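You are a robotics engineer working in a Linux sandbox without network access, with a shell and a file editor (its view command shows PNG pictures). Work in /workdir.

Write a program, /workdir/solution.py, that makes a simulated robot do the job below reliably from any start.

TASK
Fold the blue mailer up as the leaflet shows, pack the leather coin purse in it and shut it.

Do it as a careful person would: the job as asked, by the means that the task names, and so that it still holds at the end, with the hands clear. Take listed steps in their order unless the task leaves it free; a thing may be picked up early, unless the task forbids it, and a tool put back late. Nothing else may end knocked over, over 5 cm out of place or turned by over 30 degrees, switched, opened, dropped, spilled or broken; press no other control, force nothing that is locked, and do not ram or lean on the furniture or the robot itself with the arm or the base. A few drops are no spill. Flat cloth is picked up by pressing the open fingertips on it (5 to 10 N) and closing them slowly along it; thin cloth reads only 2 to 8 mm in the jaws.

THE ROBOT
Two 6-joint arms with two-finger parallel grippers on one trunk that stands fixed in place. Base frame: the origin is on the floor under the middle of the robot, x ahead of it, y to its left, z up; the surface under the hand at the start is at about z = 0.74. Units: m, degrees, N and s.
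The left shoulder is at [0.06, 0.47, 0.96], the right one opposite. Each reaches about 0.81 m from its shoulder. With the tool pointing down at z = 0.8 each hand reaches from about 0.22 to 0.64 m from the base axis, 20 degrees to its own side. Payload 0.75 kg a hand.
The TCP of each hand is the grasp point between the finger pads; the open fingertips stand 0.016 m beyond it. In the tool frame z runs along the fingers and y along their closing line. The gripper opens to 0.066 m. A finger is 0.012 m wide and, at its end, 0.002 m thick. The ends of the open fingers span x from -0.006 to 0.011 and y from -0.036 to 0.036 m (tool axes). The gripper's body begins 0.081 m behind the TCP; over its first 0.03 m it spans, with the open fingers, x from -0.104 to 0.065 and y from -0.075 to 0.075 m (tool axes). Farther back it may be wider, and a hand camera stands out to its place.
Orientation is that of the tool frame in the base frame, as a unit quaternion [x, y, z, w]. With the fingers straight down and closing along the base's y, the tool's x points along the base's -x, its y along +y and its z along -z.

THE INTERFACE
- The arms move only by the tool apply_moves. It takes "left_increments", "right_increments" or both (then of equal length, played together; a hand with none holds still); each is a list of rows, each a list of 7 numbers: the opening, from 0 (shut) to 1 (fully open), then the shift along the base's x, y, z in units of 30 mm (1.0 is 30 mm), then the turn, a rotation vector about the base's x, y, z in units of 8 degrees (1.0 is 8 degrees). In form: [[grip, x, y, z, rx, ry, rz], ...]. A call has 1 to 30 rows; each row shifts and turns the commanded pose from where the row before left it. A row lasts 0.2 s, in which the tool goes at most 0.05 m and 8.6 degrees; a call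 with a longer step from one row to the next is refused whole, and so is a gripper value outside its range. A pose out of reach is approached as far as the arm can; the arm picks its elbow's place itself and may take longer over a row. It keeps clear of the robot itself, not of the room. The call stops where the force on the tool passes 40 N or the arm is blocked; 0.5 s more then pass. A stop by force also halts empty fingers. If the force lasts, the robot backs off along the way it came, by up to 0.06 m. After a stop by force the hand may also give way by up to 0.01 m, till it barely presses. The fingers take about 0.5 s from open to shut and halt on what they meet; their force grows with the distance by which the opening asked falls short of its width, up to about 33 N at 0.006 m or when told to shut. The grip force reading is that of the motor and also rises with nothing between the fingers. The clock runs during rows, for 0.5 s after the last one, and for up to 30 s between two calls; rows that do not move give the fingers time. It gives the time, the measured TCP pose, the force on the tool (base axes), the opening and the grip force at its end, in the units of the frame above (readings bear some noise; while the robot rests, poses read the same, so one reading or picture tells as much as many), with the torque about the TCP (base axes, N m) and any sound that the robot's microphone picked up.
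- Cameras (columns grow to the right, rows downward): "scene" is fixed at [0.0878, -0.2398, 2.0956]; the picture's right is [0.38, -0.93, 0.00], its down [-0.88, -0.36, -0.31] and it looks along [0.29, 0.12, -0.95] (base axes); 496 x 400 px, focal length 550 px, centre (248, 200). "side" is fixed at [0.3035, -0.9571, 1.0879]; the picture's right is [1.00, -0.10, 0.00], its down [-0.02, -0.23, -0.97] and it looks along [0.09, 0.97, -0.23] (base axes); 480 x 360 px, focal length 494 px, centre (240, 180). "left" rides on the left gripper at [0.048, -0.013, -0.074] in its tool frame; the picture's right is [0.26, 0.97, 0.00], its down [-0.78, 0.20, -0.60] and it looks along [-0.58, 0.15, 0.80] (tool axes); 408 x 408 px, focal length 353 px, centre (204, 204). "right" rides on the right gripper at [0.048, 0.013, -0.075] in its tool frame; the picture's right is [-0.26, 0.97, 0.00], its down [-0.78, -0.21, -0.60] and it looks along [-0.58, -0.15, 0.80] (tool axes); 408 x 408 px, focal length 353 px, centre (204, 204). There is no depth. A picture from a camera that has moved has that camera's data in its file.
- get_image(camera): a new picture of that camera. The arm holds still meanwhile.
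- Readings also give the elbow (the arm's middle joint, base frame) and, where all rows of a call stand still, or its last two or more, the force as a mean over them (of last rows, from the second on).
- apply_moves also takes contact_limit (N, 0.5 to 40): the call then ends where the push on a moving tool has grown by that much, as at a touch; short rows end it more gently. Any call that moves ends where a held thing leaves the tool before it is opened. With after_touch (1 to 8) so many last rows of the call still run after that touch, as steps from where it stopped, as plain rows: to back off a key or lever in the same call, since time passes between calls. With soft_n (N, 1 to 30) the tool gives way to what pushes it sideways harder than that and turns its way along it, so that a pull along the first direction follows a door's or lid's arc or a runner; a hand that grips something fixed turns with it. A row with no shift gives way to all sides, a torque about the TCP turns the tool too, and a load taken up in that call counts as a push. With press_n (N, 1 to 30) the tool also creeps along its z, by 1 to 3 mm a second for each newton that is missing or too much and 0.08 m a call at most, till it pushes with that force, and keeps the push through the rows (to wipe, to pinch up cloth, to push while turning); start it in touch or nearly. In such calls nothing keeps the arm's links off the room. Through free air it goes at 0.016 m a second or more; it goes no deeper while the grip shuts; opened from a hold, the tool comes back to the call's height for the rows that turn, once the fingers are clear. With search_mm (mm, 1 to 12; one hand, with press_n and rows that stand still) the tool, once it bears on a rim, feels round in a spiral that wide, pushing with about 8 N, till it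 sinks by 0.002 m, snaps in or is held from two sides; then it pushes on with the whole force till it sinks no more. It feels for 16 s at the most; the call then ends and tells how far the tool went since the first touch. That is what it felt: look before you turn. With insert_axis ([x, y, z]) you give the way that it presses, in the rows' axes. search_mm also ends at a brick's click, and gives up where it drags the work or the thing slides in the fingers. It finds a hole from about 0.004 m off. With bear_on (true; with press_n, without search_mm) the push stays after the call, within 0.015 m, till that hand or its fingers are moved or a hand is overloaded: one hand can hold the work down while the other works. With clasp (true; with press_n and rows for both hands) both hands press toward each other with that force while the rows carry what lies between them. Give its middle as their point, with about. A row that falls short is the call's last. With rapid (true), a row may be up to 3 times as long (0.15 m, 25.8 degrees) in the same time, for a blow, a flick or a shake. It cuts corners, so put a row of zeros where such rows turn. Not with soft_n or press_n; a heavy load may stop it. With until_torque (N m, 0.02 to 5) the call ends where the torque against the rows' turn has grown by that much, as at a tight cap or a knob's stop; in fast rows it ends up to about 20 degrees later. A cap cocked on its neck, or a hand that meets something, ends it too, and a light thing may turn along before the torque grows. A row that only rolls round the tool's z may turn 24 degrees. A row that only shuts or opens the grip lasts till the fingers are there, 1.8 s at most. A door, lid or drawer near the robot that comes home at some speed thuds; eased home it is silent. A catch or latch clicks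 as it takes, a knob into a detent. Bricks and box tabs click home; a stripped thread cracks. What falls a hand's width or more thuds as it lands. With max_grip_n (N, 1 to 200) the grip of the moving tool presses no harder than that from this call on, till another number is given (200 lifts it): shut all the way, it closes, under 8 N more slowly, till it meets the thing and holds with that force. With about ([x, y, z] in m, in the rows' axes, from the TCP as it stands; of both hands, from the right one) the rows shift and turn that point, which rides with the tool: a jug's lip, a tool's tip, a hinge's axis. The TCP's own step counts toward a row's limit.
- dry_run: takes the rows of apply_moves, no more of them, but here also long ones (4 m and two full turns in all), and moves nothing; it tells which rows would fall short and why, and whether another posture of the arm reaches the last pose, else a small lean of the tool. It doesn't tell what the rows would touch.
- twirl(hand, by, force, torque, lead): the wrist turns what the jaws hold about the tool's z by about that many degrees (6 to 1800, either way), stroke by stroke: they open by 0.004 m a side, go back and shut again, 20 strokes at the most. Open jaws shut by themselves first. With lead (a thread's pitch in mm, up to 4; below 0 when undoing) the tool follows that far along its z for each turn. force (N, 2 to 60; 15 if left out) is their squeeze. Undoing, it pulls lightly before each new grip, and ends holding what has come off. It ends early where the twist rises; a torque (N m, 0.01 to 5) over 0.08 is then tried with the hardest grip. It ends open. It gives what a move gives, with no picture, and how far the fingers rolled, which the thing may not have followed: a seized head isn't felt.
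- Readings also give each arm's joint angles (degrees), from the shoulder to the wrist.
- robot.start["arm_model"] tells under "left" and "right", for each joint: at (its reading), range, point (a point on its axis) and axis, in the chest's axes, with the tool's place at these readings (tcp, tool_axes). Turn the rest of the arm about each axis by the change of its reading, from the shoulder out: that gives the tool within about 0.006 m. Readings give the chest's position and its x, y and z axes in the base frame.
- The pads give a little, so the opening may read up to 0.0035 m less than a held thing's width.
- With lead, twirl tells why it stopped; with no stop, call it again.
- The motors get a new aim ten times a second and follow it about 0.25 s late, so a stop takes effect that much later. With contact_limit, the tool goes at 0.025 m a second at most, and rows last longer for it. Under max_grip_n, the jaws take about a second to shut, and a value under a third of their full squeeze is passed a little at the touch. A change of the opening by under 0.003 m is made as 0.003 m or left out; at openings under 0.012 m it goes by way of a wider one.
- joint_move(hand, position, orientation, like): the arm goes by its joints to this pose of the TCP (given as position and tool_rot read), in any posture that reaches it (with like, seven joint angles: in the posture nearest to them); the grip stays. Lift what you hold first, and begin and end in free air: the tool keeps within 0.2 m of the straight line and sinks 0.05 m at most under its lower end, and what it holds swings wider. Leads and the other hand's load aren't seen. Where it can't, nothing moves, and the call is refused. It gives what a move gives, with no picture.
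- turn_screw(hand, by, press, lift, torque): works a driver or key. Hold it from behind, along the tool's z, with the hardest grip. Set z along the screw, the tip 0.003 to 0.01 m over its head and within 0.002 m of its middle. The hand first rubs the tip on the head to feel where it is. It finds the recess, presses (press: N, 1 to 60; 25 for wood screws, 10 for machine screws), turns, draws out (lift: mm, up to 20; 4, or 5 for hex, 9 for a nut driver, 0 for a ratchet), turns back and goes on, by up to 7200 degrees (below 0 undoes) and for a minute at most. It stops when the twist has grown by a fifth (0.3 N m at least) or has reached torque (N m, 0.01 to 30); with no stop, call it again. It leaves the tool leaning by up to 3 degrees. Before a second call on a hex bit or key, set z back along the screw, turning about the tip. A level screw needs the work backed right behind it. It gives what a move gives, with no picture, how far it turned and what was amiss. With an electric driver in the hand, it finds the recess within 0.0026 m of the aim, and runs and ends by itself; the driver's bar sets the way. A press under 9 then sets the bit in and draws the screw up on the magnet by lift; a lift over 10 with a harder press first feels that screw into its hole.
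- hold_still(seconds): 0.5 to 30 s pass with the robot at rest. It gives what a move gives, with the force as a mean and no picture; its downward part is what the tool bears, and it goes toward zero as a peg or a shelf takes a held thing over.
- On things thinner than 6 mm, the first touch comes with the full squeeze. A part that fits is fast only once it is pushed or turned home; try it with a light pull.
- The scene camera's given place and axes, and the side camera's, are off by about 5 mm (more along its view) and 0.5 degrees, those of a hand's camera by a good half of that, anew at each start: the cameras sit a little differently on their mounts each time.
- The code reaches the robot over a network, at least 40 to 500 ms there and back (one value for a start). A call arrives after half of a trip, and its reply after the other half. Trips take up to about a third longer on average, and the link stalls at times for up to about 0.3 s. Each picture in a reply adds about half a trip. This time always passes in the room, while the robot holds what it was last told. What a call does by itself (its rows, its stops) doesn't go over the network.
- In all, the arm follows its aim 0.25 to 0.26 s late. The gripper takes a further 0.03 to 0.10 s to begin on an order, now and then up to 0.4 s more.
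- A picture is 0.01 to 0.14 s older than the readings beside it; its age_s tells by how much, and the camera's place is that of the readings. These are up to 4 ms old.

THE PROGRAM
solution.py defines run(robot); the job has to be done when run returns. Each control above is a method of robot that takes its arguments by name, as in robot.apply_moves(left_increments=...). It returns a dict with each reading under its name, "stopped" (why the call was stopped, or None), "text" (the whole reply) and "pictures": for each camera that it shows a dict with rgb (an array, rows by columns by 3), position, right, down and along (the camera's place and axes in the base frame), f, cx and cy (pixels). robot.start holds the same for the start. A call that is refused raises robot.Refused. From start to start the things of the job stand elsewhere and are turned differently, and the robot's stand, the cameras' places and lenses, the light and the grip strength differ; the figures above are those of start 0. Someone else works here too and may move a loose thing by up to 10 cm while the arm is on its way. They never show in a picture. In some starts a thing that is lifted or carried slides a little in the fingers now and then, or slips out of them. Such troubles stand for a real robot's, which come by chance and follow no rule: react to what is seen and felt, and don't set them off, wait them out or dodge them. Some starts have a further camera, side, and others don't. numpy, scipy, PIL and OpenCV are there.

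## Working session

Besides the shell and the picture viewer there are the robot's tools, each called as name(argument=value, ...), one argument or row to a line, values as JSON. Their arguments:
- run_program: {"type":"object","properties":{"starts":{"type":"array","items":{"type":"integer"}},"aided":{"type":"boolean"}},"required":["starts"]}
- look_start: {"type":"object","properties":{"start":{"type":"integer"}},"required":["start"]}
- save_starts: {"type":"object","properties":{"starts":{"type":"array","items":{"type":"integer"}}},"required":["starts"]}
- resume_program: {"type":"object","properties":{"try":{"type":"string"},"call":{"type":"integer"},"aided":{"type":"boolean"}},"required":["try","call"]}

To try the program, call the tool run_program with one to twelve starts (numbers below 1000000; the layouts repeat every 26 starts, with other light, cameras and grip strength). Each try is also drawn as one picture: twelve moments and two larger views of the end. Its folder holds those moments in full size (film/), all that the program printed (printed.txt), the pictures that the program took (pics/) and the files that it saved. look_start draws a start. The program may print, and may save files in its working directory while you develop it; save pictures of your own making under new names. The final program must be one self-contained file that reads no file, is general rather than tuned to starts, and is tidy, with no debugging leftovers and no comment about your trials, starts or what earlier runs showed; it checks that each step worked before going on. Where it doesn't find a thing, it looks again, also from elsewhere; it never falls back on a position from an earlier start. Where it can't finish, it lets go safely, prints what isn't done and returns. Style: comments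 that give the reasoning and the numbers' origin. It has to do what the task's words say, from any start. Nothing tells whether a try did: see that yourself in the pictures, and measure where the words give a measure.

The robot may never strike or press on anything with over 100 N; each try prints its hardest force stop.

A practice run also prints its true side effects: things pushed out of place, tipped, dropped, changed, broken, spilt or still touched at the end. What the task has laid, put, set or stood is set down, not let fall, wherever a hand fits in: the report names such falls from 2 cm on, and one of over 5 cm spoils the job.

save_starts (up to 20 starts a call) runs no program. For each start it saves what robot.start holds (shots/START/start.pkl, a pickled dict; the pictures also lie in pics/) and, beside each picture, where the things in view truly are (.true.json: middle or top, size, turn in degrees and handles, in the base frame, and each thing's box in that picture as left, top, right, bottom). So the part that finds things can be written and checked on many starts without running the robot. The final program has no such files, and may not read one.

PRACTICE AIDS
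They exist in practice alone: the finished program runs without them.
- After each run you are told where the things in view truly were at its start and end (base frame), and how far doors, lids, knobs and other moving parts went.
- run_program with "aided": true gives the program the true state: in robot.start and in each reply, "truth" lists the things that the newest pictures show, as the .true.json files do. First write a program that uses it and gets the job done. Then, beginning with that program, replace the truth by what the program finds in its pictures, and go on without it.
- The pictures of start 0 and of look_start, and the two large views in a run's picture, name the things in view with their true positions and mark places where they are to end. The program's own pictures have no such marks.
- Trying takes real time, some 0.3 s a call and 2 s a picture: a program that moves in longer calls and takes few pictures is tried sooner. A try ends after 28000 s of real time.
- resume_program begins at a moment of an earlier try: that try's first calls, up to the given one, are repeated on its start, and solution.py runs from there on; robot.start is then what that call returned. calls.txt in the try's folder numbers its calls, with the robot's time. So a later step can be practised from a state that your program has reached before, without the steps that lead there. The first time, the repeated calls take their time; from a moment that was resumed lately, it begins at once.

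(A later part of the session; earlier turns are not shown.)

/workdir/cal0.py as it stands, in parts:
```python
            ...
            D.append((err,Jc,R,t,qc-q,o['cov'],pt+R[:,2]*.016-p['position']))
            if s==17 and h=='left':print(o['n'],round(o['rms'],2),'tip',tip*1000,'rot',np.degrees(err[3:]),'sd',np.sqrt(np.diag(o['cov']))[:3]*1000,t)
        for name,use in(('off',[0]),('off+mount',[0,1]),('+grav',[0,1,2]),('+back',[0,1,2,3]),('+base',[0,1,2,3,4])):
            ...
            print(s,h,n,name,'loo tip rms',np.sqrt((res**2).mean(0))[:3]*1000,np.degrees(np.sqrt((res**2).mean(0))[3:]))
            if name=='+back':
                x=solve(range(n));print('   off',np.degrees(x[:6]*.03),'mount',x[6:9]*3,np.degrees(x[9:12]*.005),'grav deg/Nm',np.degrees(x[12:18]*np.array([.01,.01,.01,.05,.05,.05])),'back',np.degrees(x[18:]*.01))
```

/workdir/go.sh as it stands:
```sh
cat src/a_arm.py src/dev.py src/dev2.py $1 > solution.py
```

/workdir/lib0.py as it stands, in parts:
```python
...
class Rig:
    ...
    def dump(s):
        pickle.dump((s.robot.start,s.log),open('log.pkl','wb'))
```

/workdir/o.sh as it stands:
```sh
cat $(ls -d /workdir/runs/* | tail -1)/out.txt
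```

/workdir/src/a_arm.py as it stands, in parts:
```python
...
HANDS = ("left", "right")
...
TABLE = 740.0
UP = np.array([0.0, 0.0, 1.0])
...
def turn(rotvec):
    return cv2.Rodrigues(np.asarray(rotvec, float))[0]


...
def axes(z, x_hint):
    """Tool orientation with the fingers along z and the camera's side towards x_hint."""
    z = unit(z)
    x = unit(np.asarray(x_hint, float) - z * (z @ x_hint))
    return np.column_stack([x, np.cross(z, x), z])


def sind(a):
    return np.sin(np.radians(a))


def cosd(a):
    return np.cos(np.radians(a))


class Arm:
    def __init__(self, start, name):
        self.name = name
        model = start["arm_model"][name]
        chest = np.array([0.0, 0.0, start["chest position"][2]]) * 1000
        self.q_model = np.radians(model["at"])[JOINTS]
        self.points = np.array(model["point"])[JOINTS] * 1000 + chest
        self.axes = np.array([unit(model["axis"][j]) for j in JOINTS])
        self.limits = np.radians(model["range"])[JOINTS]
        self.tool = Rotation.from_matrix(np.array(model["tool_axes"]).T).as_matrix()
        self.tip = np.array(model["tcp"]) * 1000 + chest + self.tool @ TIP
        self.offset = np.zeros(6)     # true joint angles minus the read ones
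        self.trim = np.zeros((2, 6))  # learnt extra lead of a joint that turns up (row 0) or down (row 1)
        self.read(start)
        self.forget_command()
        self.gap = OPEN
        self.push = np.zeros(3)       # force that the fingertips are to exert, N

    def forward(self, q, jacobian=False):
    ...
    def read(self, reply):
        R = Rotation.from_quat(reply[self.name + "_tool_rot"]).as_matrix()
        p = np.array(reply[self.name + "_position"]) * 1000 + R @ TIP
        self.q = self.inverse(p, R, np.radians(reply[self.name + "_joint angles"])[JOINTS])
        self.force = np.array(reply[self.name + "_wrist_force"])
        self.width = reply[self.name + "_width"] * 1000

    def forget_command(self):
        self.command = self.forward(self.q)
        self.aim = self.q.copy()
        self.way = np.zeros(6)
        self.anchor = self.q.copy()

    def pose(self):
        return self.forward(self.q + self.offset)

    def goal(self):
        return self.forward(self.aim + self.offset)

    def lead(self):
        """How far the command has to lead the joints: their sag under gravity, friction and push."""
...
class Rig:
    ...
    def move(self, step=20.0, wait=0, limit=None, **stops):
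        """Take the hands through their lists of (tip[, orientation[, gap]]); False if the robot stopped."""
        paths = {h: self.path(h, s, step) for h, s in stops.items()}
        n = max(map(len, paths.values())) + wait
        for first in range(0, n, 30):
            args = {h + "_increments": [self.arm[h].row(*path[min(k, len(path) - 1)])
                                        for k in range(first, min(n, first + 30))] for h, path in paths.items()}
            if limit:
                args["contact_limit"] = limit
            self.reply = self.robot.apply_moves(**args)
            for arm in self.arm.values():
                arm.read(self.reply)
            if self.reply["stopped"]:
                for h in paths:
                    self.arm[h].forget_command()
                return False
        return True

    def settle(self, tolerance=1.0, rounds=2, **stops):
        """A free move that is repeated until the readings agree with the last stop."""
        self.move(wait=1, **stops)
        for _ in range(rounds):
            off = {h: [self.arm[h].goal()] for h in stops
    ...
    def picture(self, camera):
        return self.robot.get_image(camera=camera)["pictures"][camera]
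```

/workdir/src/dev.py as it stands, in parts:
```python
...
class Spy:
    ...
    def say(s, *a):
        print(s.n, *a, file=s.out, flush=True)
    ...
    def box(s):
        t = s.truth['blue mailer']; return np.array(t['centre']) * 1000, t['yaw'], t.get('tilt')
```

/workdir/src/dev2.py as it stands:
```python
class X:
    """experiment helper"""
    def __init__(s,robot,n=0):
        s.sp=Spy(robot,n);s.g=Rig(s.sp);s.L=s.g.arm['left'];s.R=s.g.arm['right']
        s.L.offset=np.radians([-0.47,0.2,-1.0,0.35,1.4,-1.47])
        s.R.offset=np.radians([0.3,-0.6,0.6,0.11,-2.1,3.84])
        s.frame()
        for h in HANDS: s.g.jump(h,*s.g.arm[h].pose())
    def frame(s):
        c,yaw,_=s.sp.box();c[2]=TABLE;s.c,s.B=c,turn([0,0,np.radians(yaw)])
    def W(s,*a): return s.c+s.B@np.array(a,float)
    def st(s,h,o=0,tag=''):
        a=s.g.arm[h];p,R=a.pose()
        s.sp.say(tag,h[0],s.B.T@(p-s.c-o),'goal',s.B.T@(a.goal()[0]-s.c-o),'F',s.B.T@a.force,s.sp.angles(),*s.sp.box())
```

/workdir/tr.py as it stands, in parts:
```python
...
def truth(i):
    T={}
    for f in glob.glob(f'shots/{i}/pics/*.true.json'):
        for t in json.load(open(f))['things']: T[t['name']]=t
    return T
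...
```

```bash
cd /workdir; sh o.sh
```

```text
11  r [ 9.9 61.1  5.8] goal [10. 60.  5.] F [-7.7  5.4 25.9]  [365.  15. 741.] -87.0 0
11 -- 15 12 12 -0.0 [365.  15. 741.] -87.0 0
16  l [-32.1 -93.7  -6.9] goal [-30.  -97.   -6.1] F [-12.6 -16.5   7.7]  [366.  15. 741.] -87.0 0
17     2 [-92.6  -6.5] [ -3.2 -13.3  -9.5] -0.1
18     5 [-92.2  -4.2] [ -0.9 -11.  -10.3] -0.1
19     8 [-91.4  -0.9] [ -2.8 -11.2  -9.5] -0.1
20     12 [-91.4   0.1] [  1.8  -8.9 -12.2] -0.1
21     16 [-91.    4.4] [ -2.6 -11.6  -9.3] 0.0
22 rest 1.3
24 -- 15 5 12 -0.1 [368.  14. 741.] -87.0 0
29  l [-33.  -94.4  -2.8] goal [-30.  -97.   -2.8] F [-18.8 -23.8  12.7]  [369.  13. 741.] -88.0 0
30     2 [-94.5  -2.4] [-10.  -18.7  -9.4] 0.5
31     5 [-94.8  -1.8] [ -3.2 -14.9 -10.6] 0.5
32     8 [-94.8  -1.5] [  0.  -15.  -12.2] 0.5
33     12 [-94.4  -1.1] [  5.1 -13.4 -16.2] 0.5
34     16 [-94.4   0.1] [  1.5 -14.3 -16.4] 0.5
35 rest 0.6
37 -- 15 25 12 -0.1 [369.  13. 741.] -88.0 0
38 TEXT ["left hand out of reach, approached as far as the arm can: row 7 (row 7: the arm would meet the robot's body; short by 0.013 m and 0.0 degrees)"]
39 TEXT ["left hand out of reach, approached as far as the arm can: row 1 (row 1: the arm would meet the robot's body; short by 0.004 m and 0.0 degrees)"]
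40 TEXT ["left hand out of reach, approached as far as the arm can: row 1 (row 1: the arm would meet the robot's body; short by 0.003 m and 0.0 degrees)"]
41 TEXT ["left hand out of reach, approached as far as the arm can: row 3 (row 3: the arm would meet the robot's body; short by 0.003 m and 0.0 degrees)"]
42  l [-36.  -75.2  55.6] goal [-30.  -97.   22.3] F [-1.1 -0.6 -8.2]  [369.  13. 741.] -88.0 0
43     2 [-72.6  61.5] [ 0.9 -0.6 -7. ] -0.1
44 rest -0.1
46 -- 15 12 9 -0.1 [369.  13. 741.] -88.0 0
51  l [-32.7 -75.9  56.1] goal [-30.  -97.   22.7] F [ 1.1  0.7 -8.6]  [369.  12. 741.] -88.0 0
52     2 [-75.   60.9] [-0.4 -1.8 -9. ] -0.1
53 rest -0.1
55 -- 15 12 16 -0.1 [369.  12. 741.] -88.0 0
60  l [-37.8 -63.8  57.6] goal [-30.  -97.   22.3] F [-1.3 -0.8 -9.3]  [369.  12. 741.] -88.0 0
61     2 [-61.6  64.1] [ 0.1  1.1 -7.4] -0.1
62 rest -0.1
64 -- 5 12 12 -0.1 [369.  12. 741.] -88.0 0
69  l [-36.8 -66.1  54.7] goal [-30.  -97.   20.2] F [ 1.5 -0.7 -6.9]  [369.  12. 741.] -88.0 0
70     2 [-64.8  60.8] [-0.9 -1.  -8.5] -0.1
71 rest -0.1
```

```bash
cd /workdir; sed -e "s/if name=='+back':/if name=='off+mount':/" -e "s/,'grav deg.*$/)/" -e "s/if s==17 and h=='left':print/if 0:print/" cal0.py | python3 - | grep -v "+grav\|+back\|+base"
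```

```text
17 left 16 off loo tip rms [1.76 1.38 1.38] [0.27 0.49 0.25]
17 left 16 off+mount loo tip rms [0.73 1.21 1.5 ] [0.25 0.27 0.29]
   off [-0.47  0.44 -1.01  0.28  1.46 -1.42] mount [-0.9  -1.22  0.69] [ 0.48 -0.04  0.06]
17 right 15 off loo tip rms [1.49 1.77 1.89] [0.59 0.53 0.41]
17 right 15 off+mount loo tip rms [1.08 1.16 1.62] [0.35 0.42 0.22]
   off [ 0.21 -0.49  0.97  0.36 -2.15  3.57] mount [ 2.98 -0.81 -0.7 ] [ 0.04 -0.71  0.12]
20 left 16 off loo tip rms [2.73 1.57 1.21] [0.23 0.25 0.17]
20 left 16 off+mount loo tip rms [1.28 0.93 1.32] [0.23 0.28 0.18]
   off [ 0.38 -0.23  0.09 -0.71 -0.19 -1.85] mount [-1.74 -2.34  2.56] [0.05 0.02 0.07]
20 right 16 off loo tip rms [1.28 1.53 1.15] [0.34 0.22 0.16]
20 right 16 off+mount loo tip rms [0.94 1.74 1.24] [0.33 0.24 0.16]
   off [-0.79  0.86 -1.64  1.99  1.82 -0.34] mount [-0.96  0.8   0.64] [-0.01 -0.02 -0.02]
```

```bash
cd /workdir; python3 - <<'EOF'
s=open('src/a_arm.py').read()
s=s.replace('''                return False
        return True
''','''                return False
            for h in paths:
                if h + " hand out of reach" in self.reply["text"]:
                    self.arm[h].guess_command()
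                    return False
        return True
''')
s=s.replace('''    def pose(self):''','''    def guess_command(self):
        """A row that falls short leaves the command where the arm got to."""
        self.aim, self.anchor = self.q.copy(), self.q.copy()
        self.command = self.forward(self.aim + self.lead())

    def pose(self):''')
open('src/a_arm.py','w').write(s)
s=open('src/dev2.py').read()
s=s.replace("        s.frame()\n","""        if abs(s.sp.box()[1]+87)>2 or n:
            s.L.offset=np.radians([0.38,-0.23,0.09,-0.71,-0.19,-1.85]);s.R.offset=np.radians([-0.79,0.86,-1.64,1.99,1.82,-0.34])
        s.frame()
""")
s=s.replace("        for h in HANDS: s.g.jump","        for h in HANDS*(n==0): s.g.jump")
open('src/dev2.py','w').write(s)
EOF
cat > e11.py <<'EOF'
def run(robot):
    x=X(robot);g,sp,L,Rr,W,B=x.g,x.sp,x.L,x.R,x.W,x.B
    RR=B@axes([-sind(35),0,-cosd(35)],[0,-1,0])
    g.settle(right=[(W(20,42,100),RR,0),(W(20,42,15),)])
    g.move(right=[(W(20,42,2),)],step=3)
    Rr.push=-25*UP;g.move(right=[Rr.goal()]);x.st('right')
    u=-30
    def fw(): return sp.truth['front wall']['now']
    for lean,roll,N in((15,12,12),(15,5,12),(15,18,12),(15,12,9),(15,12,16),(5,12,12),(5,4,12)):
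        x.frame();B=x.B
        sp.say('--',lean,roll,N,fw(),*sp.box())
        RL=B@turn([np.radians(roll),0,0])@axes([sind(lean),0,-cosd(lean)],[-1,0,0])
        y=RL[:,1]*np.sign(RL[:,1]@B[:,1]);o=y*33-RL[:,0]*5
        V=lambda *a:(W(*a)+o,)
        g.settle(left=[(W(u,-104,40)+o,RL,66),V(u,-104,10)])
        g.move(left=[V(u,-104,-5)],step=3);x.st('left',o)
        z0=(L.pose()[0]-o)[2]-TABLE
        L.push=-3*UP+B@[0,N,0];g.move(left=[V(u,-97,z0-1)],step=2,wait=1);x.st('left',o)
        L.push=B@[0,N,0]
        for t in(2,5,8,12,16):
            g.move(left=[V(u,-97+47*(1-cosd(t)),z0+47*sind(t))],step=2);p=B.T@(L.pose()[0]-o-x.c);sp.say('   ',t,p[1:],B.T@L.force,fw())
            if p[1]>-88:break
        L.push=0*UP
        g.move(left=[V(u,-110,25)]);sp.say('rest',fw())
        g.move(left=[V(u,-90,25),V(u,-90,-3)],step=10);g.move(left=[V(u,-90,25)])
EOF
sh go.sh e11.py
```

```text
(no output)
```

run_program(
  starts=[20],
  aided=true,
)

```text
start 20: the program ran to its end; ended at 117 s after 86 calls; force stops 1, the hardest at 40 N; side effects: pk mailer is still touched; picture: runs/021_start20/film.png
truly, at the start (base frame, m): blue mailer middle [0.383, 0.064, 0.741], turned -94.0 degrees; leather coin purse middle [0.456, -0.198, 0.752], turned 50.0 degrees; blue mailer inside top [0.387, 0.063, 0.742], turned -94.0 degrees; blue mailer left outer wall middle [0.391, 0.174, 0.741], turned to -0.0 degrees (shut 90.0, open 0.0); blue mailer left wall top middle [0.393, 0.201, 0.741], turned to -0.0 degrees (shut 90.0, open 0.0); blue mailer left inner wall middle [0.395, 0.226, 0.741], turned to 0.0 degrees (shut 90.0, open 0.0); blue mailer left front ear middle [0.318, 0.175, 0.741], turned to -0.0 degrees (shut 90.0, open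 0.0); blue mailer left back ear middle [0.464, 0.164, 0.741], turned to 0.0 degrees (shut 90.0, open 0.0); blue mailer front wall middle [0.309, 0.069, 0.741], turned to 0.0 degrees (shut 90.0, open 0.0); blue mailer back wall middle [0.458, 0.058, 0.741], turned to -0.0 degrees (shut 90.0, open 0.0); blue mailer left lid wing middle [0.54, 0.146, 0.741], turned to 0.0 degrees (shut 90.0, open 0.0); blue mailer lid middle [0.531, 0.052, 0.741], turned to -0.0 degrees (shut 90.0, open 0.0); blue mailer right outer wall middle [0.375, -0.047, 0.741], turned to -0.0 degrees (shut 90.0, open 0.0); blue mailer right front ear middle [0.302, -0.037, 0.741], turned to -0.0 degrees (shut 90.0, open 0.0); blue mailer right back ear middle [0.448, -0.048, 0.741], turned to 0.0 degrees (shut 90.0, open 0.0); blue mailer right inner wall middle [0.371, -0.099, 0.741], turned to 0.0 degrees (shut 90.0, open 0.0)
truly, at the end (base frame, m): blue mailer middle [0.448, 0.051, 0.741], turned -106.0 degrees; leather coin purse middle [0.456, -0.198, 0.752], turned 50.0 degrees; blue mailer inside top [0.452, 0.05, 0.742], turned -106.0 degrees; blue mailer front wall middle [0.376, 0.071, 0.742], turned to 0.7 degrees (shut 90.0, open 0.0); blue mailer right outer wall middle [0.417, -0.056, 0.741], turned to 0.0 degrees (shut 90.0, open 0.0); blue mailer back wall middle [0.52, 0.03, 0.741], turned to 0.0 degrees (shut 90.0, open 0.0); blue mailer left front ear middle [0.407, 0.173, 0.742], turned to 0.0 degrees (shut 90.0, open 0.0); blue mailer right front ear middle [0.348, -0.031, 0.742], turned to 0.0 degrees (shut 90.0, open 0.0); blue mailer right back ear middle [0.489, -0.072, 0.741], turned to 0.1 degrees (shut 90.0, open 0.0); blue mailer right wall top middle [0.41,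 -0.082, 0.741], turned to 0.0 degrees (shut 90.0, open 0.0); blue mailer left outer wall middle [0.479, 0.157, 0.741], turned to 0.0 degrees (shut 90.0, open 0.0); blue mailer right inner wall middle [0.403, -0.106, 0.741], turned to 0.0 degrees (shut 90.0, open 0.0); blue mailer left wall top middle [0.486, 0.183, 0.741], turned to 0.0 degrees (shut 90.0, open 0.0); blue mailer lid middle [0.591, 0.01, 0.741], turned to -0.0 degrees (shut 90.0, open 0.0); blue mailer left back ear middle [0.548, 0.132, 0.741], turned to 0.1 degrees (shut 90.0, open 0.0); blue mailer right lid wing middle [0.566, -0.081, 0.741], turned to 0.0 degrees (shut 90.0, open 0.0)
truly, parts that move: blue mailer left outer wall turns from 90 (shut) to 0 (open) degrees: -0 at the start, -0 to 0.2 on the way, 0 at the end; blue mailer left wall top turns from 90 (shut) to 0 (open) degrees: -0 at the start, -0 to -0 on the way, 0 at the end; blue mailer left inner wall turns from 90 (shut) to 0 (open) degrees: 0 at the start, 0 to 0 on the way, -0 at the end; blue mailer left front ear turns from 90 (shut) to 0 (open) degrees: -0 at the start, -0 to -0 on the way, 0 at the end; blue mailer left back ear turns from 90 (shut) to 0 (open) degrees: 0 at the start, 0 to 0.1 on the way, 0.1 at the end; blue mailer front wall turns from 90 (shut) to 0 (open) degrees: 0 at the start, 0 to 11.1 on the way, 0.7 at the end; blue mailer back wall turns from 90 (shut) to 0 (open) degrees: -0 at the start, -0 to 0.3 on the way, 0 at the end; blue mailer left lid wing turns from 90 (shut) to 0 (open) degrees: 0 at the start, 0 to 0 on the way, 0 at the end
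```

```bash
cd /workdir; sh o.sh
```

```text
7  r [20.8 44.3  1.4] goal [20. 42.  2.] F [-12.2   9.8  17.9]  [383.  63. 741.] -94.0 0
7 -- 15 12 12 0.0 [383.  63. 741.] -94.0 0
11  l [ -29.9 -105.1    0.4] goal [ -30. -104.   -5.] F [ 1.   0.7 12.8]  [383.  63. 741.] -94.0 0
12  l [-32.8 -89.5   3.7] goal [-30.  -97.   -0.6] F [-10.2 -17.2  -2.5] FW=3 [389.  61. 741.] -97.0 0
13     2 [-88.9   4.2] [ -5.6 -12.5  -5.4] 3.2
14     5 [-89.    4.4] [-2.2 -9.7 -8.1] 3.5
15     8 [-88.8   5.8] [-1.6 -9.9 -9.9] 5.5
16     12 [-88.5   9. ] [ -5.  -12.7 -10.2] 9.3
17     16 [-77.1  20.8] [-1.4 -2.  -6. ] 0.1
18 rest 0.1
20 -- 15 5 12 -0.0 [390.  60. 741.] -97.0 0
24  l [ -31.9 -104.4    0.3] goal [ -30. -104.   -5.] F [-9.7 -9.9 14.2]  [390.  60. 741.] -97.0 0
25  l [-31.7 -94.7   0.6] goal [-30.  -97.   -0.7] F [-12.1 -23.9   9.8]  [393.  59. 741.] -98.0 0
26     2 [-91.1   1.3] [ -3.5 -12.3  -7.8] 0.5
27     5 [-90.8   1.8] [ -4.8 -12.5  -9. ] 1.2
28     8 [-90.5   4.2] [ -4.7 -13.7  -9.6] 4.1
29     12 [-90.5   6.4] [ -4.6 -14.7  -9.1] 6.9
30     16 [-89.9   9.5] [ -4.7 -14.3  -9.8] 10.6
31 rest 0.1
33 -- 15 18 12 -0.0 [396.  59. 741.] -99.0 0
37  l [ -30.8 -102.2    0.9] goal [ -30. -104.   -5.] F [-4.3 -2.4 19.5]  [396.  59. 741.] -99.0 0
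38  l [-33.2 -93.    2.6] goal [-30. -97.  -0.] F [ -7.9 -16.4  -4.8] FW=1 [400.  59. 741.] -101.0 0
39     2 [-92.8   2.9] [ -8.2 -15.4  -7.7] 1.5
40     5 [-92.7   3.3] [ -4.7 -13.7  -8.5] 2.1
41     8 [-92.3   5.8] [ -3.9 -13.7  -9.2] 5.2
42     12 [-91.7   7.2] [ -4.9 -14.5 -10.1] 7.3
43     16 [-79.1  22.1] [-1.  -2.6 -5.6] -0.0
44 rest -0.0
46 -- 15 12 9 -0.0 [401.  59. 741.] -101.0 0
50  l [ -30.3 -104.2    0.7] goal [ -30. -104.   -5.] F [-7.3 -4.7 12.9]  [401.  59. 741.] -101.0 0
51  l [-28.2 -97.8   0.8] goal [-30.  -97.   -0.3] F [-11.4 -23.1   7.4]  [401.  59. 741.] -101.0 0
52     2 [-97.7   1.4] [ -4.7 -13.6  -6.3] 1.1
53     5 [-97.7   1.7] [ -0.  -10.8  -9.4] 1.4
54     8 [-97.7   4.1] [ -1.2  -9.8 -10. ] 3.8
55     12 [-97.5   7. ] [ -1.5 -12.1 -10.3] 7.8
56     16 [-96.9   9.7] [ -1.  -12.1  -8.9] 11.1
57 rest 0.2
59 -- 15 12 16 -0.0 [401.  59. 741.] -101.0 0
63  l [ -31.9 -104.9    0.3] goal [ -30. -104.   -5.] F [-9.7 -9.2 22.5]  [401.  59. 741.] -101.0 0
64 STOP stopped in row 4 (left hand): the force on the tool passed its limit at 40 N (the readings are from after the 
64 TEXT ['stops so far: 1, the hardest at 40 N', 'stopped in row 4 (left hand): the force on the tool passed its limit at 40 N (the readings are from after the stop); the commanded pose is now the measured one']
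64  l [-29.4 -97.5   1. ] goal [-29.4 -97.5   1. ] F [3.3 4.2 5.9]  [402.  59. 741.] -101.0 0
65 TEXT ['stops so far: 1, the hardest at 40 N']
65     2 [-75.5  21.9] [-1.  -0.8 -5.3] 0.9
66 rest 0.9
68 -- 5 12 12 0.9 [411.  57. 741.] -103.0 0
72  l [ -30.3 -104.3    0.7] goal [ -30. -104.   -5.] F [-6.2 -8.2 18.3]  [411.  57. 741.] -103.0 0
73  l [-32.3 -82.8   3.7] goal [-30.  -97.   -0.3] F [ -9.  -13.3   2.6] FW=1 [427.  56. 742.] -104.0 0
74     2 [-74.8  20.7] [-0.9 -1.9 -5.6] 0.4
75 rest 0.4
77 -- 5 4 12 0.4 [429.  55. 741.] -104.0 0
81  l [ -29.5 -101.8    0.9] goal [ -30. -104.   -5.] F [-1.3 -0.7 13.7]  [429.  55. 741.] -104.0 0
82  l [-35.3 -80.    3.2] goal [-30.  -97.   -0.1] F [ -5. -11.   1.] FW=2 [446.  52. 741.] -106.0 0
83     2 [-70.3  22.1] [-1.6 -3.6 -6.5] 0.7
84 rest 0.7
```

```bash
cd /workdir; cat > e11.py <<'EOF'
def run(robot):
    x=X(robot);g,sp,L,Rr,W,B=x.g,x.sp,x.L,x.R,x.W,x.B
    RR=B@axes([-sind(35),0,-cosd(35)],[0,-1,0])
    g.settle(right=[(W(20,42,100),RR,0),(W(20,42,15),)])
    g.move(right=[(W(20,42,-1),)],step=3)
    Rr.push=-25*UP;g.move(right=[Rr.goal()]);x.st('right')
    u=-30
    def fw(): return sp.truth['front wall']['now']
    for lean,roll,N in((15,6,6),(15,6,4),(15,12,6),(15,6,8)):
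        x.frame();B=x.B
        sp.say('--',lean,roll,N,fw(),*sp.box())
        RL=B@turn([np.radians(roll),0,0])@axes([sind(lean),0,-cosd(lean)],[-1,0,0])
        y=RL[:,1]*np.sign(RL[:,1]@B[:,1]);o=y*33-RL[:,0]*5
        V=lambda *a:(W(*a)+o,)
        g.settle(left=[(W(u,-104,40)+o,RL,66),V(u,-104,10)])
        g.move(left=[V(u,-104,-5)],step=3)
        z0=(L.pose()[0]-o)[2]-TABLE
        L.push=-5*UP+B@[0,N,0];g.move(left=[V(u,-97,z0-2)],step=2,wait=1);x.st('left',o)
        L.push=B@[0,N,0]
        for t in(5,10,15,20,25,30,35,40):
            g.move(left=[V(u,-97+47*(1-cosd(t)),z0+47*sind(t))],step=2);p=B.T@(L.pose()[0]-o-x.c);sp.say('   ',t,p[1:],B.T@L.force,fw())
            if t>10 and fw()<t/3:break
        L.push=0*UP
        g.move(left=[V(u,-110,25)]);sp.say('rest',fw())
        if fw()>8:break
        g.move(left=[V(u,-90,25),V(u,-90,-3)],step=10);g.move(left=[V(u,-90,25)])
    g.move(left=[V(u,-110,z0+3),V(u,-97,z0+3)]);x.st('left',o)
    for v in (-85,-75,-65,-55,-45,-35,-25):
        x.frame()
        g.move(left=[V(u,-92,z0+15),V(u,-85,z0+25),V(u,v,z0+(25 if v<-40 else 18))],step=5,wait=1);x.st('left',o)
        g.move(left=[V(u,-100,25)]);sp.say('rest',fw())
    g.picture('side');g.picture('scene');g.picture('left')
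EOF
sh go.sh e11.py
```

```text
(no output)
```

run_program(
  starts=[20],
  aided=true,
)

```text
start 20: the program ran to its end; ended at 87 s after 54 calls; force stops 0; side effects: pk mailer is still touched; picture: runs/022_start20/film.png
truly, at the start (base frame, m): blue mailer middle [0.383, 0.064, 0.741], turned -94.0 degrees; leather coin purse middle [0.456, -0.198, 0.752], turned 50.0 degrees; blue mailer inside top [0.387, 0.063, 0.742], turned -94.0 degrees; blue mailer left outer wall middle [0.391, 0.174, 0.741], turned to -0.0 degrees (shut 90.0, open 0.0); blue mailer left wall top middle [0.393, 0.201, 0.741], turned to -0.0 degrees (shut 90.0, open 0.0); blue mailer left inner wall middle [0.395, 0.226, 0.741], turned to 0.0 degrees (shut 90.0, open 0.0); blue mailer left front ear middle [0.318, 0.175, 0.741], turned to -0.0 degrees (shut 90.0, open 0.0); blue mailer left back ear middle [0.464, 0.164, 0.741], turned to 0.0 degrees (shut 90.0, open 0.0); blue mailer front wall middle [0.309, 0.069, 0.741], turned to 0.0 degrees (shut 90.0, open 0.0); blue mailer back wall middle [0.458, 0.058, 0.741], turned to -0.0 degrees (shut 90.0, open 0.0); blue mailer left lid wing middle [0.54, 0.146, 0.741], turned to 0.0 degrees (shut 90.0, open 0.0); blue mailer lid middle [0.531, 0.052, 0.741], turned to -0.0 degrees (shut 90.0, open 0.0); blue mailer right outer wall middle [0.375, -0.047, 0.741], turned to -0.0 degrees (shut 90.0, open 0.0); blue mailer right front ear middle [0.302, -0.037, 0.741], turned to -0.0 degrees (shut 90.0, open 0.0); blue mailer right back ear middle [0.448, -0.048, 0.741], turned to 0.0 degrees (shut 90.0, open 0.0); blue mailer right inner wall middle [0.371, -0.099, 0.741], turned to 0.0 degrees (shut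 90.0, open 0.0)
truly, at the end (base frame, m): blue mailer middle [0.385, 0.062, 0.741], turned -96.0 degrees; leather coin purse middle [0.456, -0.198, 0.752], turned 50.0 degrees; blue mailer inside top [0.389, 0.062, 0.742], turned -96.0 degrees; blue mailer front wall middle [0.312, 0.07, 0.749], turned to 18.4 degrees (shut 90.0, open 0.0); blue mailer back wall middle [0.46, 0.054, 0.741], turned to 0.2 degrees (shut 90.0, open 0.0); blue mailer right back ear middle [0.447, -0.051, 0.741], turned to 0.0 degrees (shut 90.0, open 0.0); blue mailer left front ear middle [0.324, 0.175, 0.748], turned to 0.0 degrees (shut 90.0, open 0.0); blue mailer right outer wall middle [0.373, -0.048, 0.741], turned to 0.0 degrees (shut 90.0, open 0.0); blue mailer lid middle [0.533, 0.047, 0.742], turned to -0.0 degrees (shut 90.0, open 0.0); blue mailer right wall top middle [0.371, -0.075, 0.741], turned to -0.0 degrees (shut 90.0, open 0.0); blue mailer left outer wall middle [0.396, 0.172, 0.741], turned to 0.0 degrees (shut 90.0, open 0.0); blue mailer right lid wing middle [0.525, -0.047, 0.742], turned to 0.0 degrees (shut 90.0, open 0.0); blue mailer right front ear middle [0.302, -0.036, 0.748], turned to 0.0 degrees (shut 90.0, open 0.0); blue mailer left back ear middle [0.469, 0.16, 0.741], turned to 0.0 degrees (shut 90.0, open 0.0); blue mailer left wall top middle [0.399, 0.199, 0.741], turned to -0.0 degrees (shut 90.0, open 0.0); blue mailer right inner wall middle [0.368, -0.101, 0.741], turned to -0.0 degrees (shut 90.0, open 0.0)
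truly, parts that move: blue mailer left outer wall turns from 90 (shut) to 0 (open) degrees: -0 at the start, -0 to -0 on the way, 0 at the end; blue mailer left wall top turns from 90 (shut) to 0 (open) degrees: -0 at the start, -0 to -0 on the way, -0 at the end; blue mailer left inner wall turns from 90 (shut) to 0 (open) degrees: 0 at the start, 0 to 0 on the way, 0 at the end; blue mailer left front ear turns from 90 (shut) to 0 (open) degrees: -0 at the start, -0 to -0 on the way, 0 at the end; blue mailer left back ear turns from 90 (shut) to 0 (open) degrees: 0 at the start, 0 to 0 on the way, 0 at the end; blue mailer front wall turns from 90 (shut) to 0 (open) degrees: 0 at the start, 0 to 44.8 on the way, 18.4 at the end; blue mailer back wall turns from 90 (shut) to 0 (open) degrees: -0 at the start, -0 to 0.8 on the way, 0.2 at the end; blue mailer left lid wing turns from 90 (shut) to 0 (open) degrees: 0 at the start, 0 to 0 on the way, 0 at the end
```

```bash
cd /workdir; sh o.sh
```

```text
7  r [19.3 41.8  1.4] goal [20. 42. -1.] F [-12.3   9.7  20. ]  [383.  64. 741.] -94.0 0
7 -- 15 6 6 0.0 [383.  64. 741.] -94.0 0
12  l [-29.5 -97.6   0.2] goal [-30.  -97.   -1.6] F [ -9.3 -16.9   7. ]  [383.  63. 741.] -94.0 0
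13     5 [-96.8   2.3] [ -1.7 -10.1  -9.8] 2.3
14     10 [-96.4   6.6] [-2.2 -9.8 -9.1] 7.4
15     15 [-95.8   9.6] [ -1.7 -10.3 -11. ] 10.9
16     20 [-95.1  12.6] [ -0.   -9.3 -10.5] 13.8
17     25 [-93.3  17.7] [ -1.6 -11.   -9.5] 18.9
18     30 [-90.8  21.4] [ -1.9 -12.4  -9.1] 24.9
19     35 [-77.5  31.3] [-1.9 -2.6 -6.1] 7.7
20 rest 7.7
22 -- 15 6 4 6.3 [385.  63. 741.] -96.0 0
27  l [ -29.4 -100.2    0.1] goal [-30.  -97.   -1.5] F [-10.  -16.9  13.7] FW=6 [385.  63. 741.] -96.0 0
28     5 [-97.    3.2] [ 2.9 -3.4 -8.2] 9.7
29     10 [-96.2   7.9] [-0.9 -7.7 -8.3] 15.5
30     15 [-95.2  10.8] [-2.9 -8.4 -8.4] 19.1
31     20 [-94.2  14.1] [-1.7 -8.3 -8.3] 23.5
32     25 [-92.8  17.6] [-1.7 -7.1 -9.4] 27.4
33     30 [-90.5  22. ] [-1.5 -7.8 -9.5] 33.5
34     35 [-88.2  25.5] [-1.5 -7.2 -9.7] 38.3
35     40 [-84.5  29.6] [-0.7 -7.2 -8.7] 44.8
36 rest 18.4
37  l [-30.2 -96.2   4. ] goal [-30.  -97.    3.5] F [-8.6 -8.9  3. ] FW=18 [385.  62. 741.] -96.0 0
38  l [-30.9 -88.8  22.3] goal [-30.  -85.   25.5] F [-2.6 -5.7 -8.8] FW=37 [385.  62. 741.] -96.0 0
39 rest 18.9
40  l [-30.8 -73.4  26.7] goal [-30.  -75.   25.5] F [-9.  -9.4  2.7] FW=19 [385.  62. 741.] -96.0 0
41 rest 18.9
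42  l [-30.4 -65.2  26.6] goal [-30.  -65.   25.5] F [ -8.  -11.2   2.9] FW=19 [385.  62. 741.] -96.0 0
43 rest 18.9
44  l [-30.1 -55.2  26.8] goal [-30.  -55.   25.5] F [ -9.6 -10.6   3.1] FW=19 [385.  62. 741.] -96.0 0
45 rest 18.9
46  l [-30.6 -44.6  25.8] goal [-30.  -45.   25.5] F [ -8.3 -11.1   2.9] FW=18 [385.  62. 741.] -96.0 0
47 rest 18.4
48  l [-31.3 -33.8  19.3] goal [-30.  -35.   18.5] F [ -7.5 -10.2   2.5] FW=18 [385.  62. 741.] -96.0 0
49 rest 18.4
50  l [-29.2 -24.1  19.6] goal [-30.  -25.   18.5] F [ -7.9 -12.3   3. ] FW=18 [385.  62. 741.] -96.0 0
51 rest 18.4
```

```bash
cd /workdir; cat > src/dev.py <<'EOF'


# ---------------- development only
import pickle, os, sys, atexit
np.set_printoptions(suppress=True, linewidth=200, precision=1)
RESUME = None
class Spy:
    def __init__(s, robot):
        s.robot = robot; s.start = robot.start; s.Refused = robot.Refused; s.n = 0; s.ex = None; s.old = []
        s.out = open('out.txt', 'w'); s.f = open('log.pkl', 'wb')
        if RESUME:
            L = load_log(RESUME[0]); s.start = L[0]; s.old = [e for e in L[1:] if e[0] <= RESUME[1]]
        pickle.dump(s.start, s.f)
        s.truth = {}; s.see(s.start)
    def see(s, r):
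        for t in r.get('truth', []): s.truth[t['name'].replace('blue mailer ', '')] = t
        if 'truth' in r: s.fresh = [t['name'].replace('blue mailer ', '') for t in r['truth']]
    def __getattr__(s, name):
        def f(**kw):
            if s.old:
                _, nm, k, r = s.old.pop(0)
                if nm != name or str(k) != str(kw): print(s.n, 'REPLAY MISMATCH', name, nm, file=s.out, flush=True)
            else:
                try: r = getattr(s.robot, name)(**kw)
                except s.robot.Refused as e: r = dict(refused=str(e))
            s.n += 1
            pickle.dump((s.n, name, kw, r), s.f); s.f.flush()
            if 'refused' in r: s.say('REFUSED', name, r['refused'][:200]); raise s.robot.Refused(r['refused'])
            s.see(r)
            if name != 'get_image':
                ex = [l for l in r['text'].split('\n') if l and not l.startswith(('left_', 'right_', 'time_s', 'chest', 'stops so far', 'every row')) and 'joints allow a turn' not in l]
                if ex and ex != s.ex: s.say('TEXT', str(ex)[:200])
                s.ex = ex
            return r
        return f
    def say(s, *a):
        if not s.old: print(s.n, *a, file=s.out, flush=True)
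    def angles(s):
        ab = lambda n: ''.join(w[0] for w in n.split()).upper() if n != 'lid' else 'LID'
        return ' '.join(f"{ab(n)}={t['now']:.0f}" for n, t in sorted(s.truth.items()) if 'now' in t and abs(t['now']) >= 1 and n in s.fresh)
    def box(s):
        t = s.truth['blue mailer']; return np.array(t['centre']) * 1000, t['yaw'], t.get('tilt')
def load_log(name):
    L = []
    with open(f'/workdir/runs/{name}/log.pkl', 'rb') as f:
        while True:
            try: L.append(pickle.load(f))
            except EOFError: return L
EOF
sed -i 's/Spy(robot,n)/Spy(robot)/' src/dev2.py
cat > e12.py <<'EOF'
def run(robot):
    x=X(robot);g,sp,L,Rr,W,B=x.g,x.sp,x.L,x.R,x.W,x.B
    sp.say(os.listdir('/workdir')[:3])
    RR=B@axes([-sind(35),0,-cosd(35)],[0,-1,0])
    g.settle(right=[(W(30,42,100),RR,0),(W(30,42,15),)])
    g.move(right=[(W(30,42,-1),)],step=3)
    Rr.push=-25*UP;g.move(right=[Rr.goal()]);x.st('right')
    u=-30
    def fw(): return sp.truth['front wall']['now']
    lean,roll=15,6
    RL=B@turn([np.radians(roll),0,0])@axes([sind(lean),0,-cosd(lean)],[-1,0,0])
    y=RL[:,1]*np.sign(RL[:,1]@B[:,1]);o=y*33-RL[:,0]*5
    V=lambda *a:(W(*a)+o,)
    for N,top in((6,25),(4,50)):
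        x.frame();B=x.B
        g.settle(left=[(W(u,-104,40)+o,RL,66),V(u,-104,10)])
        g.move(left=[V(u,-104,-5)],step=3)
        z0=(L.pose()[0]-o)[2]-TABLE
        L.push=-5*UP+B@[0,N,0];g.move(left=[V(u,-97,z0-2)],step=2,wait=1);x.st('left',o)
        L.push=B@[0,N,0]
        g.move(left=[V(u,-97+47*(1-cosd(t)),z0+47*sind(t)) for t in range(5,top+1,5)],step=2);x.st('left',o)
        L.push=0*UP
        g.move(left=[V(u,-110,25)]);sp.say('rest',fw())
    def arc(t,r): return V(u,-51.2-r*cosd(t)-2*sind(t),1+r*sind(t)-2*cosd(t))
    for top in (60,75,90,105,120,135,150,165):
        x.frame();t0=fw()
        g.move(left=[V(u,-105,max(4,47*sind(t0)-12))])
        g.move(left=[arc(t,47) if t<45 and 0 else (V(u,-51.2-47*cosd(t),47*sind(t)-12) if t<70 else arc(t,35)) for t in np.arange(t0,top+1,5)],step=5,wait=1);x.st('left',o)
        g.move(left=[arc(90,35),V(u,-105,35)] if top>90 else [V(u,-105,35)]);sp.say('rest',fw())
    g.picture('side');g.picture('scene');g.picture('left')
EOF
sh go.sh e12.py
```

```text
(no output)
```

run_program(
  starts=[20],
  aided=true,
)

```text
start 20: the program ran to its end; ended at 113 s after 52 calls; force stops 1, the hardest at 40 N; side effects: pk mailer is still touched; picture: runs/023_start20/film.png
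truly, at the start (base frame, m): blue mailer middle [0.383, 0.064, 0.741], turned -94.0 degrees; leather coin purse middle [0.456, -0.198, 0.752], turned 50.0 degrees; blue mailer inside top [0.387, 0.063, 0.742], turned -94.0 degrees; blue mailer left outer wall middle [0.391, 0.174, 0.741], turned to -0.0 degrees (shut 90.0, open 0.0); blue mailer left wall top middle [0.393, 0.201, 0.741], turned to -0.0 degrees (shut 90.0, open 0.0); blue mailer left inner wall middle [0.395, 0.226, 0.741], turned to 0.0 degrees (shut 90.0, open 0.0); blue mailer left front ear middle [0.318, 0.175, 0.741], turned to -0.0 degrees (shut 90.0, open 0.0); blue mailer left back ear middle [0.464, 0.164, 0.741], turned to 0.0 degrees (shut 90.0, open 0.0); blue mailer front wall middle [0.309, 0.069, 0.741], turned to 0.0 degrees (shut 90.0, open 0.0); blue mailer back wall middle [0.458, 0.058, 0.741], turned to -0.0 degrees (shut 90.0, open 0.0); blue mailer left lid wing middle [0.54, 0.146, 0.741], turned to 0.0 degrees (shut 90.0, open 0.0); blue mailer lid middle [0.531, 0.052, 0.741], turned to -0.0 degrees (shut 90.0, open 0.0); blue mailer right outer wall middle [0.375, -0.047, 0.741], turned to -0.0 degrees (shut 90.0, open 0.0); blue mailer right front ear middle [0.302, -0.037, 0.741], turned to -0.0 degrees (shut 90.0, open 0.0); blue mailer right back ear middle [0.448, -0.048, 0.741], turned to 0.0 degrees (shut 90.0, open 0.0); blue mailer right inner wall middle [0.371, -0.099, 0.741], turned to 0.0 degrees (shut 90.0, open 0.0)
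truly, at the end (base frame, m): blue mailer middle [0.398, 0.056, 0.741], turned -96.0 degrees; leather coin purse middle [0.456, -0.198, 0.752], turned 50.0 degrees; blue mailer inside top [0.402, 0.056, 0.743], turned -96.0 degrees; blue mailer back wall middle [0.472, 0.049, 0.741], turned to 0.0 degrees (shut 90.0, open 0.0); blue mailer front wall middle [0.323, 0.064, 0.741], turned to -0.0 degrees (shut 90.0, open 0.0); blue mailer right back ear middle [0.46, -0.057, 0.741], turned to 0.0 degrees (shut 90.0, open 0.0); blue mailer right outer wall middle [0.387, -0.054, 0.741], turned to 0.0 degrees (shut 90.0, open 0.0); blue mailer left front ear middle [0.335, 0.169, 0.741], turned to 0.0 degrees (shut 90.0, open 0.0); blue mailer right wall top middle [0.384, -0.081, 0.741], turned to -0.0 degrees (shut 90.0, open 0.0); blue mailer lid middle [0.546, 0.042, 0.741], turned to 0.0 degrees (shut 90.0, open 0.0); blue mailer right lid wing middle [0.538, -0.052, 0.741], turned to -0.0 degrees (shut 90.0, open 0.0); blue mailer right front ear middle [0.314, -0.042, 0.741], turned to 0.0 degrees (shut 90.0, open 0.0); blue mailer left outer wall middle [0.409, 0.167, 0.741], turned to 0.0 degrees (shut 90.0, open 0.0); blue mailer right inner wall middle [0.382, -0.106, 0.741], turned to -0.0 degrees (shut 90.0, open 0.0); blue mailer left back ear middle [0.481, 0.155, 0.741], turned to 0.0 degrees (shut 90.0, open 0.0); blue mailer left wall top middle [0.411, 0.193, 0.741], turned to -0.0 degrees (shut 90.0, open 0.0)
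truly, parts that move: blue mailer left outer wall turns from 90 (shut) to 0 (open) degrees: -0 at the start, -0 to -0 on the way, 0 at the end; blue mailer left wall top turns from 90 (shut) to 0 (open) degrees: -0 at the start, -0 to -0 on the way, -0 at the end; blue mailer left inner wall turns from 90 (shut) to 0 (open) degrees: 0 at the start, 0 to 0 on the way, 0 at the end; blue mailer left front ear turns from 90 (shut) to 0 (open) degrees: -0 at the start, -0 to -0 on the way, 0 at the end; blue mailer left back ear turns from 90 (shut) to 0 (open) degrees: 0 at the start, 0 to 0 on the way, 0 at the end; blue mailer front wall turns from 90 (shut) to 0 (open) degrees: 0 at the start, 0 to 13.9 on the way, -0 at the end; blue mailer back wall turns from 90 (shut) to 0 (open) degrees: -0 at the start, -0 to 1.8 on the way, 0 at the end; blue mailer left lid wing turns from 90 (shut) to 0 (open) degrees: 0 at the start, 0 to 0 on the way, 0 at the end
```

```bash
cd /workdir; sh o.sh
```

```text
2 ['kin0.py', 'src', 'NOTES.md']
7  r [29.  44.2  1.5] goal [30. 42. -1.] F [-11.2   9.8  19.6]  [383.  63. 741.] -94.0 0
12  l [-29.7 -98.1   0.5] goal [-30.  -97.   -1.5] F [ -9.9 -16.3   7.6]  [383.  63. 741.] -94.0 0
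13  l [-31.3 -94.6  16.1] goal [-30.  -92.6  20.3] F [ -2.9 -11.5 -10.9] BW=2 FW=14 [384.  63. 743.] -95.0 2
14 rest 0.2
19  l [ -30.9 -100.7    0. ] goal [-30. -97.  -2.] F [-14.2 -18.9  17.4]  [384.  63. 741.] -95.0 0
21  l [-30.6 -74.1  38.2] goal [-30.  -80.2  36. ] F [-0.7 -3.6 -6.3]  [384.  62. 741.] -96.0 0
22 rest -0.0
24 TEXT ['stopped in row 6 (left hand): the force on the tool passed its limit at 40 N (the readings are from after the stop); the commanded pose is now the measured one']
24  l [ -27.8 -103.6   -0.2] goal [ -27.8 -103.6   -0.2] F [-0.8 -1.3  0.8]  [384.  62. 741.] -96.0 0
25 rest -0.0
27  l [-25.1 -61.   42.6] goal [-30.  -62.2  34.3] F [ -8.7 -10.    1.2]  [386.  62. 741.] -96.0 0
28 rest 0.6
30  l [-25.4 -49.4  44.5] goal [-30.  -52.8  36. ] F [ -9.7 -11.4   2. ] FW=1 [389.  61. 741.] -96.0 0
31 rest 1.4
33  l [-25.1 -43.8  43.7] goal [-30.  -46.2  35.7] F [ -9.  -10.5   0.8]  [390.  61. 741.] -96.0 0
34 rest -0.0
36  l [-24.9 -31.9  40.5] goal [-30.  -35.4  32.3] F [ -8.6 -11.1   2. ]  [391.  60. 741.] -96.0 0
37 rest -0.0
40  l [-25.2 -24.7  35.5] goal [-30.  -27.9  27.2] F [ -9.1 -13.1   1.9]  [394.  59. 741.] -96.0 0
41 rest 0.3
44  l [-24.3 -18.2  28.1] goal [-30.  -21.8  20.1] F [ -7.9 -11.3   3.2]  [396.  58. 741.] -96.0 0
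45 rest -0.0
48  l [-24.4 -15.   19.7] goal [-30.  -17.9  12. ] F [-7.2 -9.6  3.1]  [398.  56. 741.] -96.0 0
49 rest -0.0
```

```bash
cd /workdir
python3 - <<'EOF'
s=open('src/a_arm.py').read()
s=s.replace('''        self.command = self.forward(self.q)
        self.aim = self.q.copy()
        self.way = np.zeros(6)
        self.anchor = self.q.copy()
''','''        self.way, self.push = np.zeros(6), np.zeros(3)
        self.guess_command()
''')
s=s.replace('''        self.push = np.zeros(3)       # force that the fingertips are to exert, N
''','')
open('src/a_arm.py','w').write(s)
EOF
cat > e12.py <<'EOF'
def run(robot):
    x=X(robot);g,sp,L,Rr,W,B=x.g,x.sp,x.L,x.R,x.W,x.B
    RR=B@axes([-sind(35),0,-cosd(35)],[0,-1,0])
    g.settle(right=[(W(35,5,100),RR,0),(W(35,5,15),)])
    g.move(right=[(W(35,5,-1),)],step=3)
    Rr.push=-27*UP;g.move(right=[Rr.goal()]);x.st('right')
    u=-30
    def fw(): return sp.truth['front wall']['now']
    lean,roll=15,6
    RL=B@turn([np.radians(roll),0,0])@axes([sind(lean),0,-cosd(lean)],[-1,0,0])
    y=RL[:,1]*np.sign(RL[:,1]@B[:,1]);o=y*33-RL[:,0]*5
    V=lambda *a:(W(*a)+o,)
    for k in range(5):
        N,top=(7,25) if fw()<4 else (4,50)
        x.frame();B=x.B
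        g.settle(left=[(W(u,-104,40)+o,RL,66),V(u,-104,10)])
        g.move(left=[V(u,-104,-4)],step=3)
        z0=(L.pose()[0]-o)[2]-TABLE
        L.push=-2*UP+B@[0,N,0];g.move(left=[V(u,-97,z0-1)],step=2,wait=1);x.st('left',o)
        L.push=B@[0,N,0]
        g.move(left=[V(u,-97+47*(1-cosd(t)),z0+47*sind(t)) for t in range(5,top+1,5)],step=2);x.st('left',o)
        L.push=0*UP
        g.move(left=[V(u,-110,25)]);sp.say('rest',fw())
        if fw()>12:break
    def arc(t,r): return V(u,-51.2-r*cosd(t)-2*sind(t),1+r*sind(t)-2*cosd(t))
    for top in (60,75,90,105,120,135,150,165):
        x.frame();t0=fw()
        if t0<12:break
        g.move(left=[V(u,-105,max(4,47*sind(t0)-14))])
        g.move(left=[(V(u,-51.2-47*cosd(t)+3,47*sind(t)-12) if t<70 else arc(t,35)) for t in np.arange(t0,top+1,5)],step=5,wait=1);x.st('left',o)
        g.move(left=[arc(90,35),V(u,-105,35)] if top>90 else [V(u,-105,35)]);sp.say('rest',fw())
    g.picture('side');g.picture('scene');g.picture('left')
EOF
sh go.sh e12.py
```

```text
(no output)
```

run_program(
  starts=[20],
  aided=true,
)

```text
start 20: the program ran to its end; ended at 124 s after 62 calls; force stops 0; side effects: pk mailer is still touched; picture: runs/024_start20/film.png
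truly, at the start (base frame, m): blue mailer middle [0.383, 0.064, 0.741], turned -94.0 degrees; leather coin purse middle [0.456, -0.198, 0.752], turned 50.0 degrees; blue mailer inside top [0.387, 0.063, 0.742], turned -94.0 degrees; blue mailer left outer wall middle [0.391, 0.174, 0.741], turned to -0.0 degrees (shut 90.0, open 0.0); blue mailer left wall top middle [0.393, 0.201, 0.741], turned to -0.0 degrees (shut 90.0, open 0.0); blue mailer left inner wall middle [0.395, 0.226, 0.741], turned to 0.0 degrees (shut 90.0, open 0.0); blue mailer left front ear middle [0.318, 0.175, 0.741], turned to -0.0 degrees (shut 90.0, open 0.0); blue mailer left back ear middle [0.464, 0.164, 0.741], turned to 0.0 degrees (shut 90.0, open 0.0); blue mailer front wall middle [0.309, 0.069, 0.741], turned to 0.0 degrees (shut 90.0, open 0.0); blue mailer back wall middle [0.458, 0.058, 0.741], turned to -0.0 degrees (shut 90.0, open 0.0); blue mailer left lid wing middle [0.54, 0.146, 0.741], turned to 0.0 degrees (shut 90.0, open 0.0); blue mailer lid middle [0.531, 0.052, 0.741], turned to -0.0 degrees (shut 90.0, open 0.0); blue mailer right outer wall middle [0.375, -0.047, 0.741], turned to -0.0 degrees (shut 90.0, open 0.0); blue mailer right front ear middle [0.302, -0.037, 0.741], turned to -0.0 degrees (shut 90.0, open 0.0); blue mailer right back ear middle [0.448, -0.048, 0.741], turned to 0.0 degrees (shut 90.0, open 0.0); blue mailer right inner wall middle [0.371, -0.099, 0.741], turned to 0.0 degrees (shut 90.0, open 0.0)
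truly, at the end (base frame, m): blue mailer middle [0.387, 0.062, 0.741], turned -97.0 degrees; leather coin purse middle [0.456, -0.198, 0.752], turned 50.0 degrees; blue mailer inside top [0.391, 0.061, 0.742], turned -97.0 degrees; blue mailer front wall middle [0.332, 0.068, 0.764], turned to 80.2 degrees (shut 90.0, open 0.0); blue mailer right outer wall middle [0.374, -0.048, 0.741], turned to 0.0 degrees (shut 90.0, open 0.0); blue mailer back wall middle [0.462, 0.053, 0.741], turned to 0.0 degrees (shut 90.0, open 0.0); blue mailer right back ear middle [0.448, -0.052, 0.741], turned to 0.0 degrees (shut 90.0, open 0.0); blue mailer left front ear middle [0.341, 0.174, 0.762], turned to -11.4 degrees (shut 90.0, open 0.0); blue mailer right front ear middle [0.316, -0.036, 0.762], turned to -11.4 degrees (shut 90.0, open 0.0); blue mailer right wall top middle [0.371, -0.075, 0.741], turned to -0.0 degrees (shut 90.0, open 0.0); blue mailer right inner wall middle [0.368, -0.1, 0.741], turned to -0.0 degrees (shut 90.0, open 0.0); blue mailer left outer wall middle [0.4, 0.172, 0.741], turned to 0.0 degrees (shut 90.0, open 0.0); blue mailer left wall top middle [0.403, 0.198, 0.741], turned to -0.0 degrees (shut 90.0, open 0.0); blue mailer lid middle [0.535, 0.044, 0.741], turned to -0.0 degrees (shut 90.0, open 0.0); blue mailer right lid wing middle [0.525, -0.05, 0.741], turned to 0.0 degrees (shut 90.0, open 0.0); blue mailer left back ear middle [0.473, 0.159, 0.741], turned to 0.0 degrees (shut 90.0, open 0.0)
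truly, parts that move: blue mailer left outer wall turns from 90 (shut) to 0 (open) degrees: -0 at the start, -0 to -0 on the way, 0 at the end; blue mailer left wall top turns from 90 (shut) to 0 (open) degrees: -0 at the start, -0 to -0 on the way, -0 at the end; blue mailer left inner wall turns from 90 (shut) to 0 (open) degrees: 0 at the start, 0 to 0 on the way, -0 at the end; blue mailer left front ear turns from 90 (shut) to 0 (open) degrees: -0 at the start, -26.4 to -0 on the way, -11.4 at the end; blue mailer left back ear turns from 90 (shut) to 0 (open) degrees: 0 at the start, 0 to 0 on the way, 0 at the end; blue mailer front wall turns from 90 (shut) to 0 (open) degrees: 0 at the start, 0 to 148.2 on the way, 80.2 at the end; blue mailer back wall turns from 90 (shut) to 0 (open) degrees: -0 at the start, -0 to -0 on the way, 0 at the end; blue mailer left lid wing turns from 90 (shut) to 0 (open) degrees: 0 at the start, 0 to 0 on the way, 0 at the end
```

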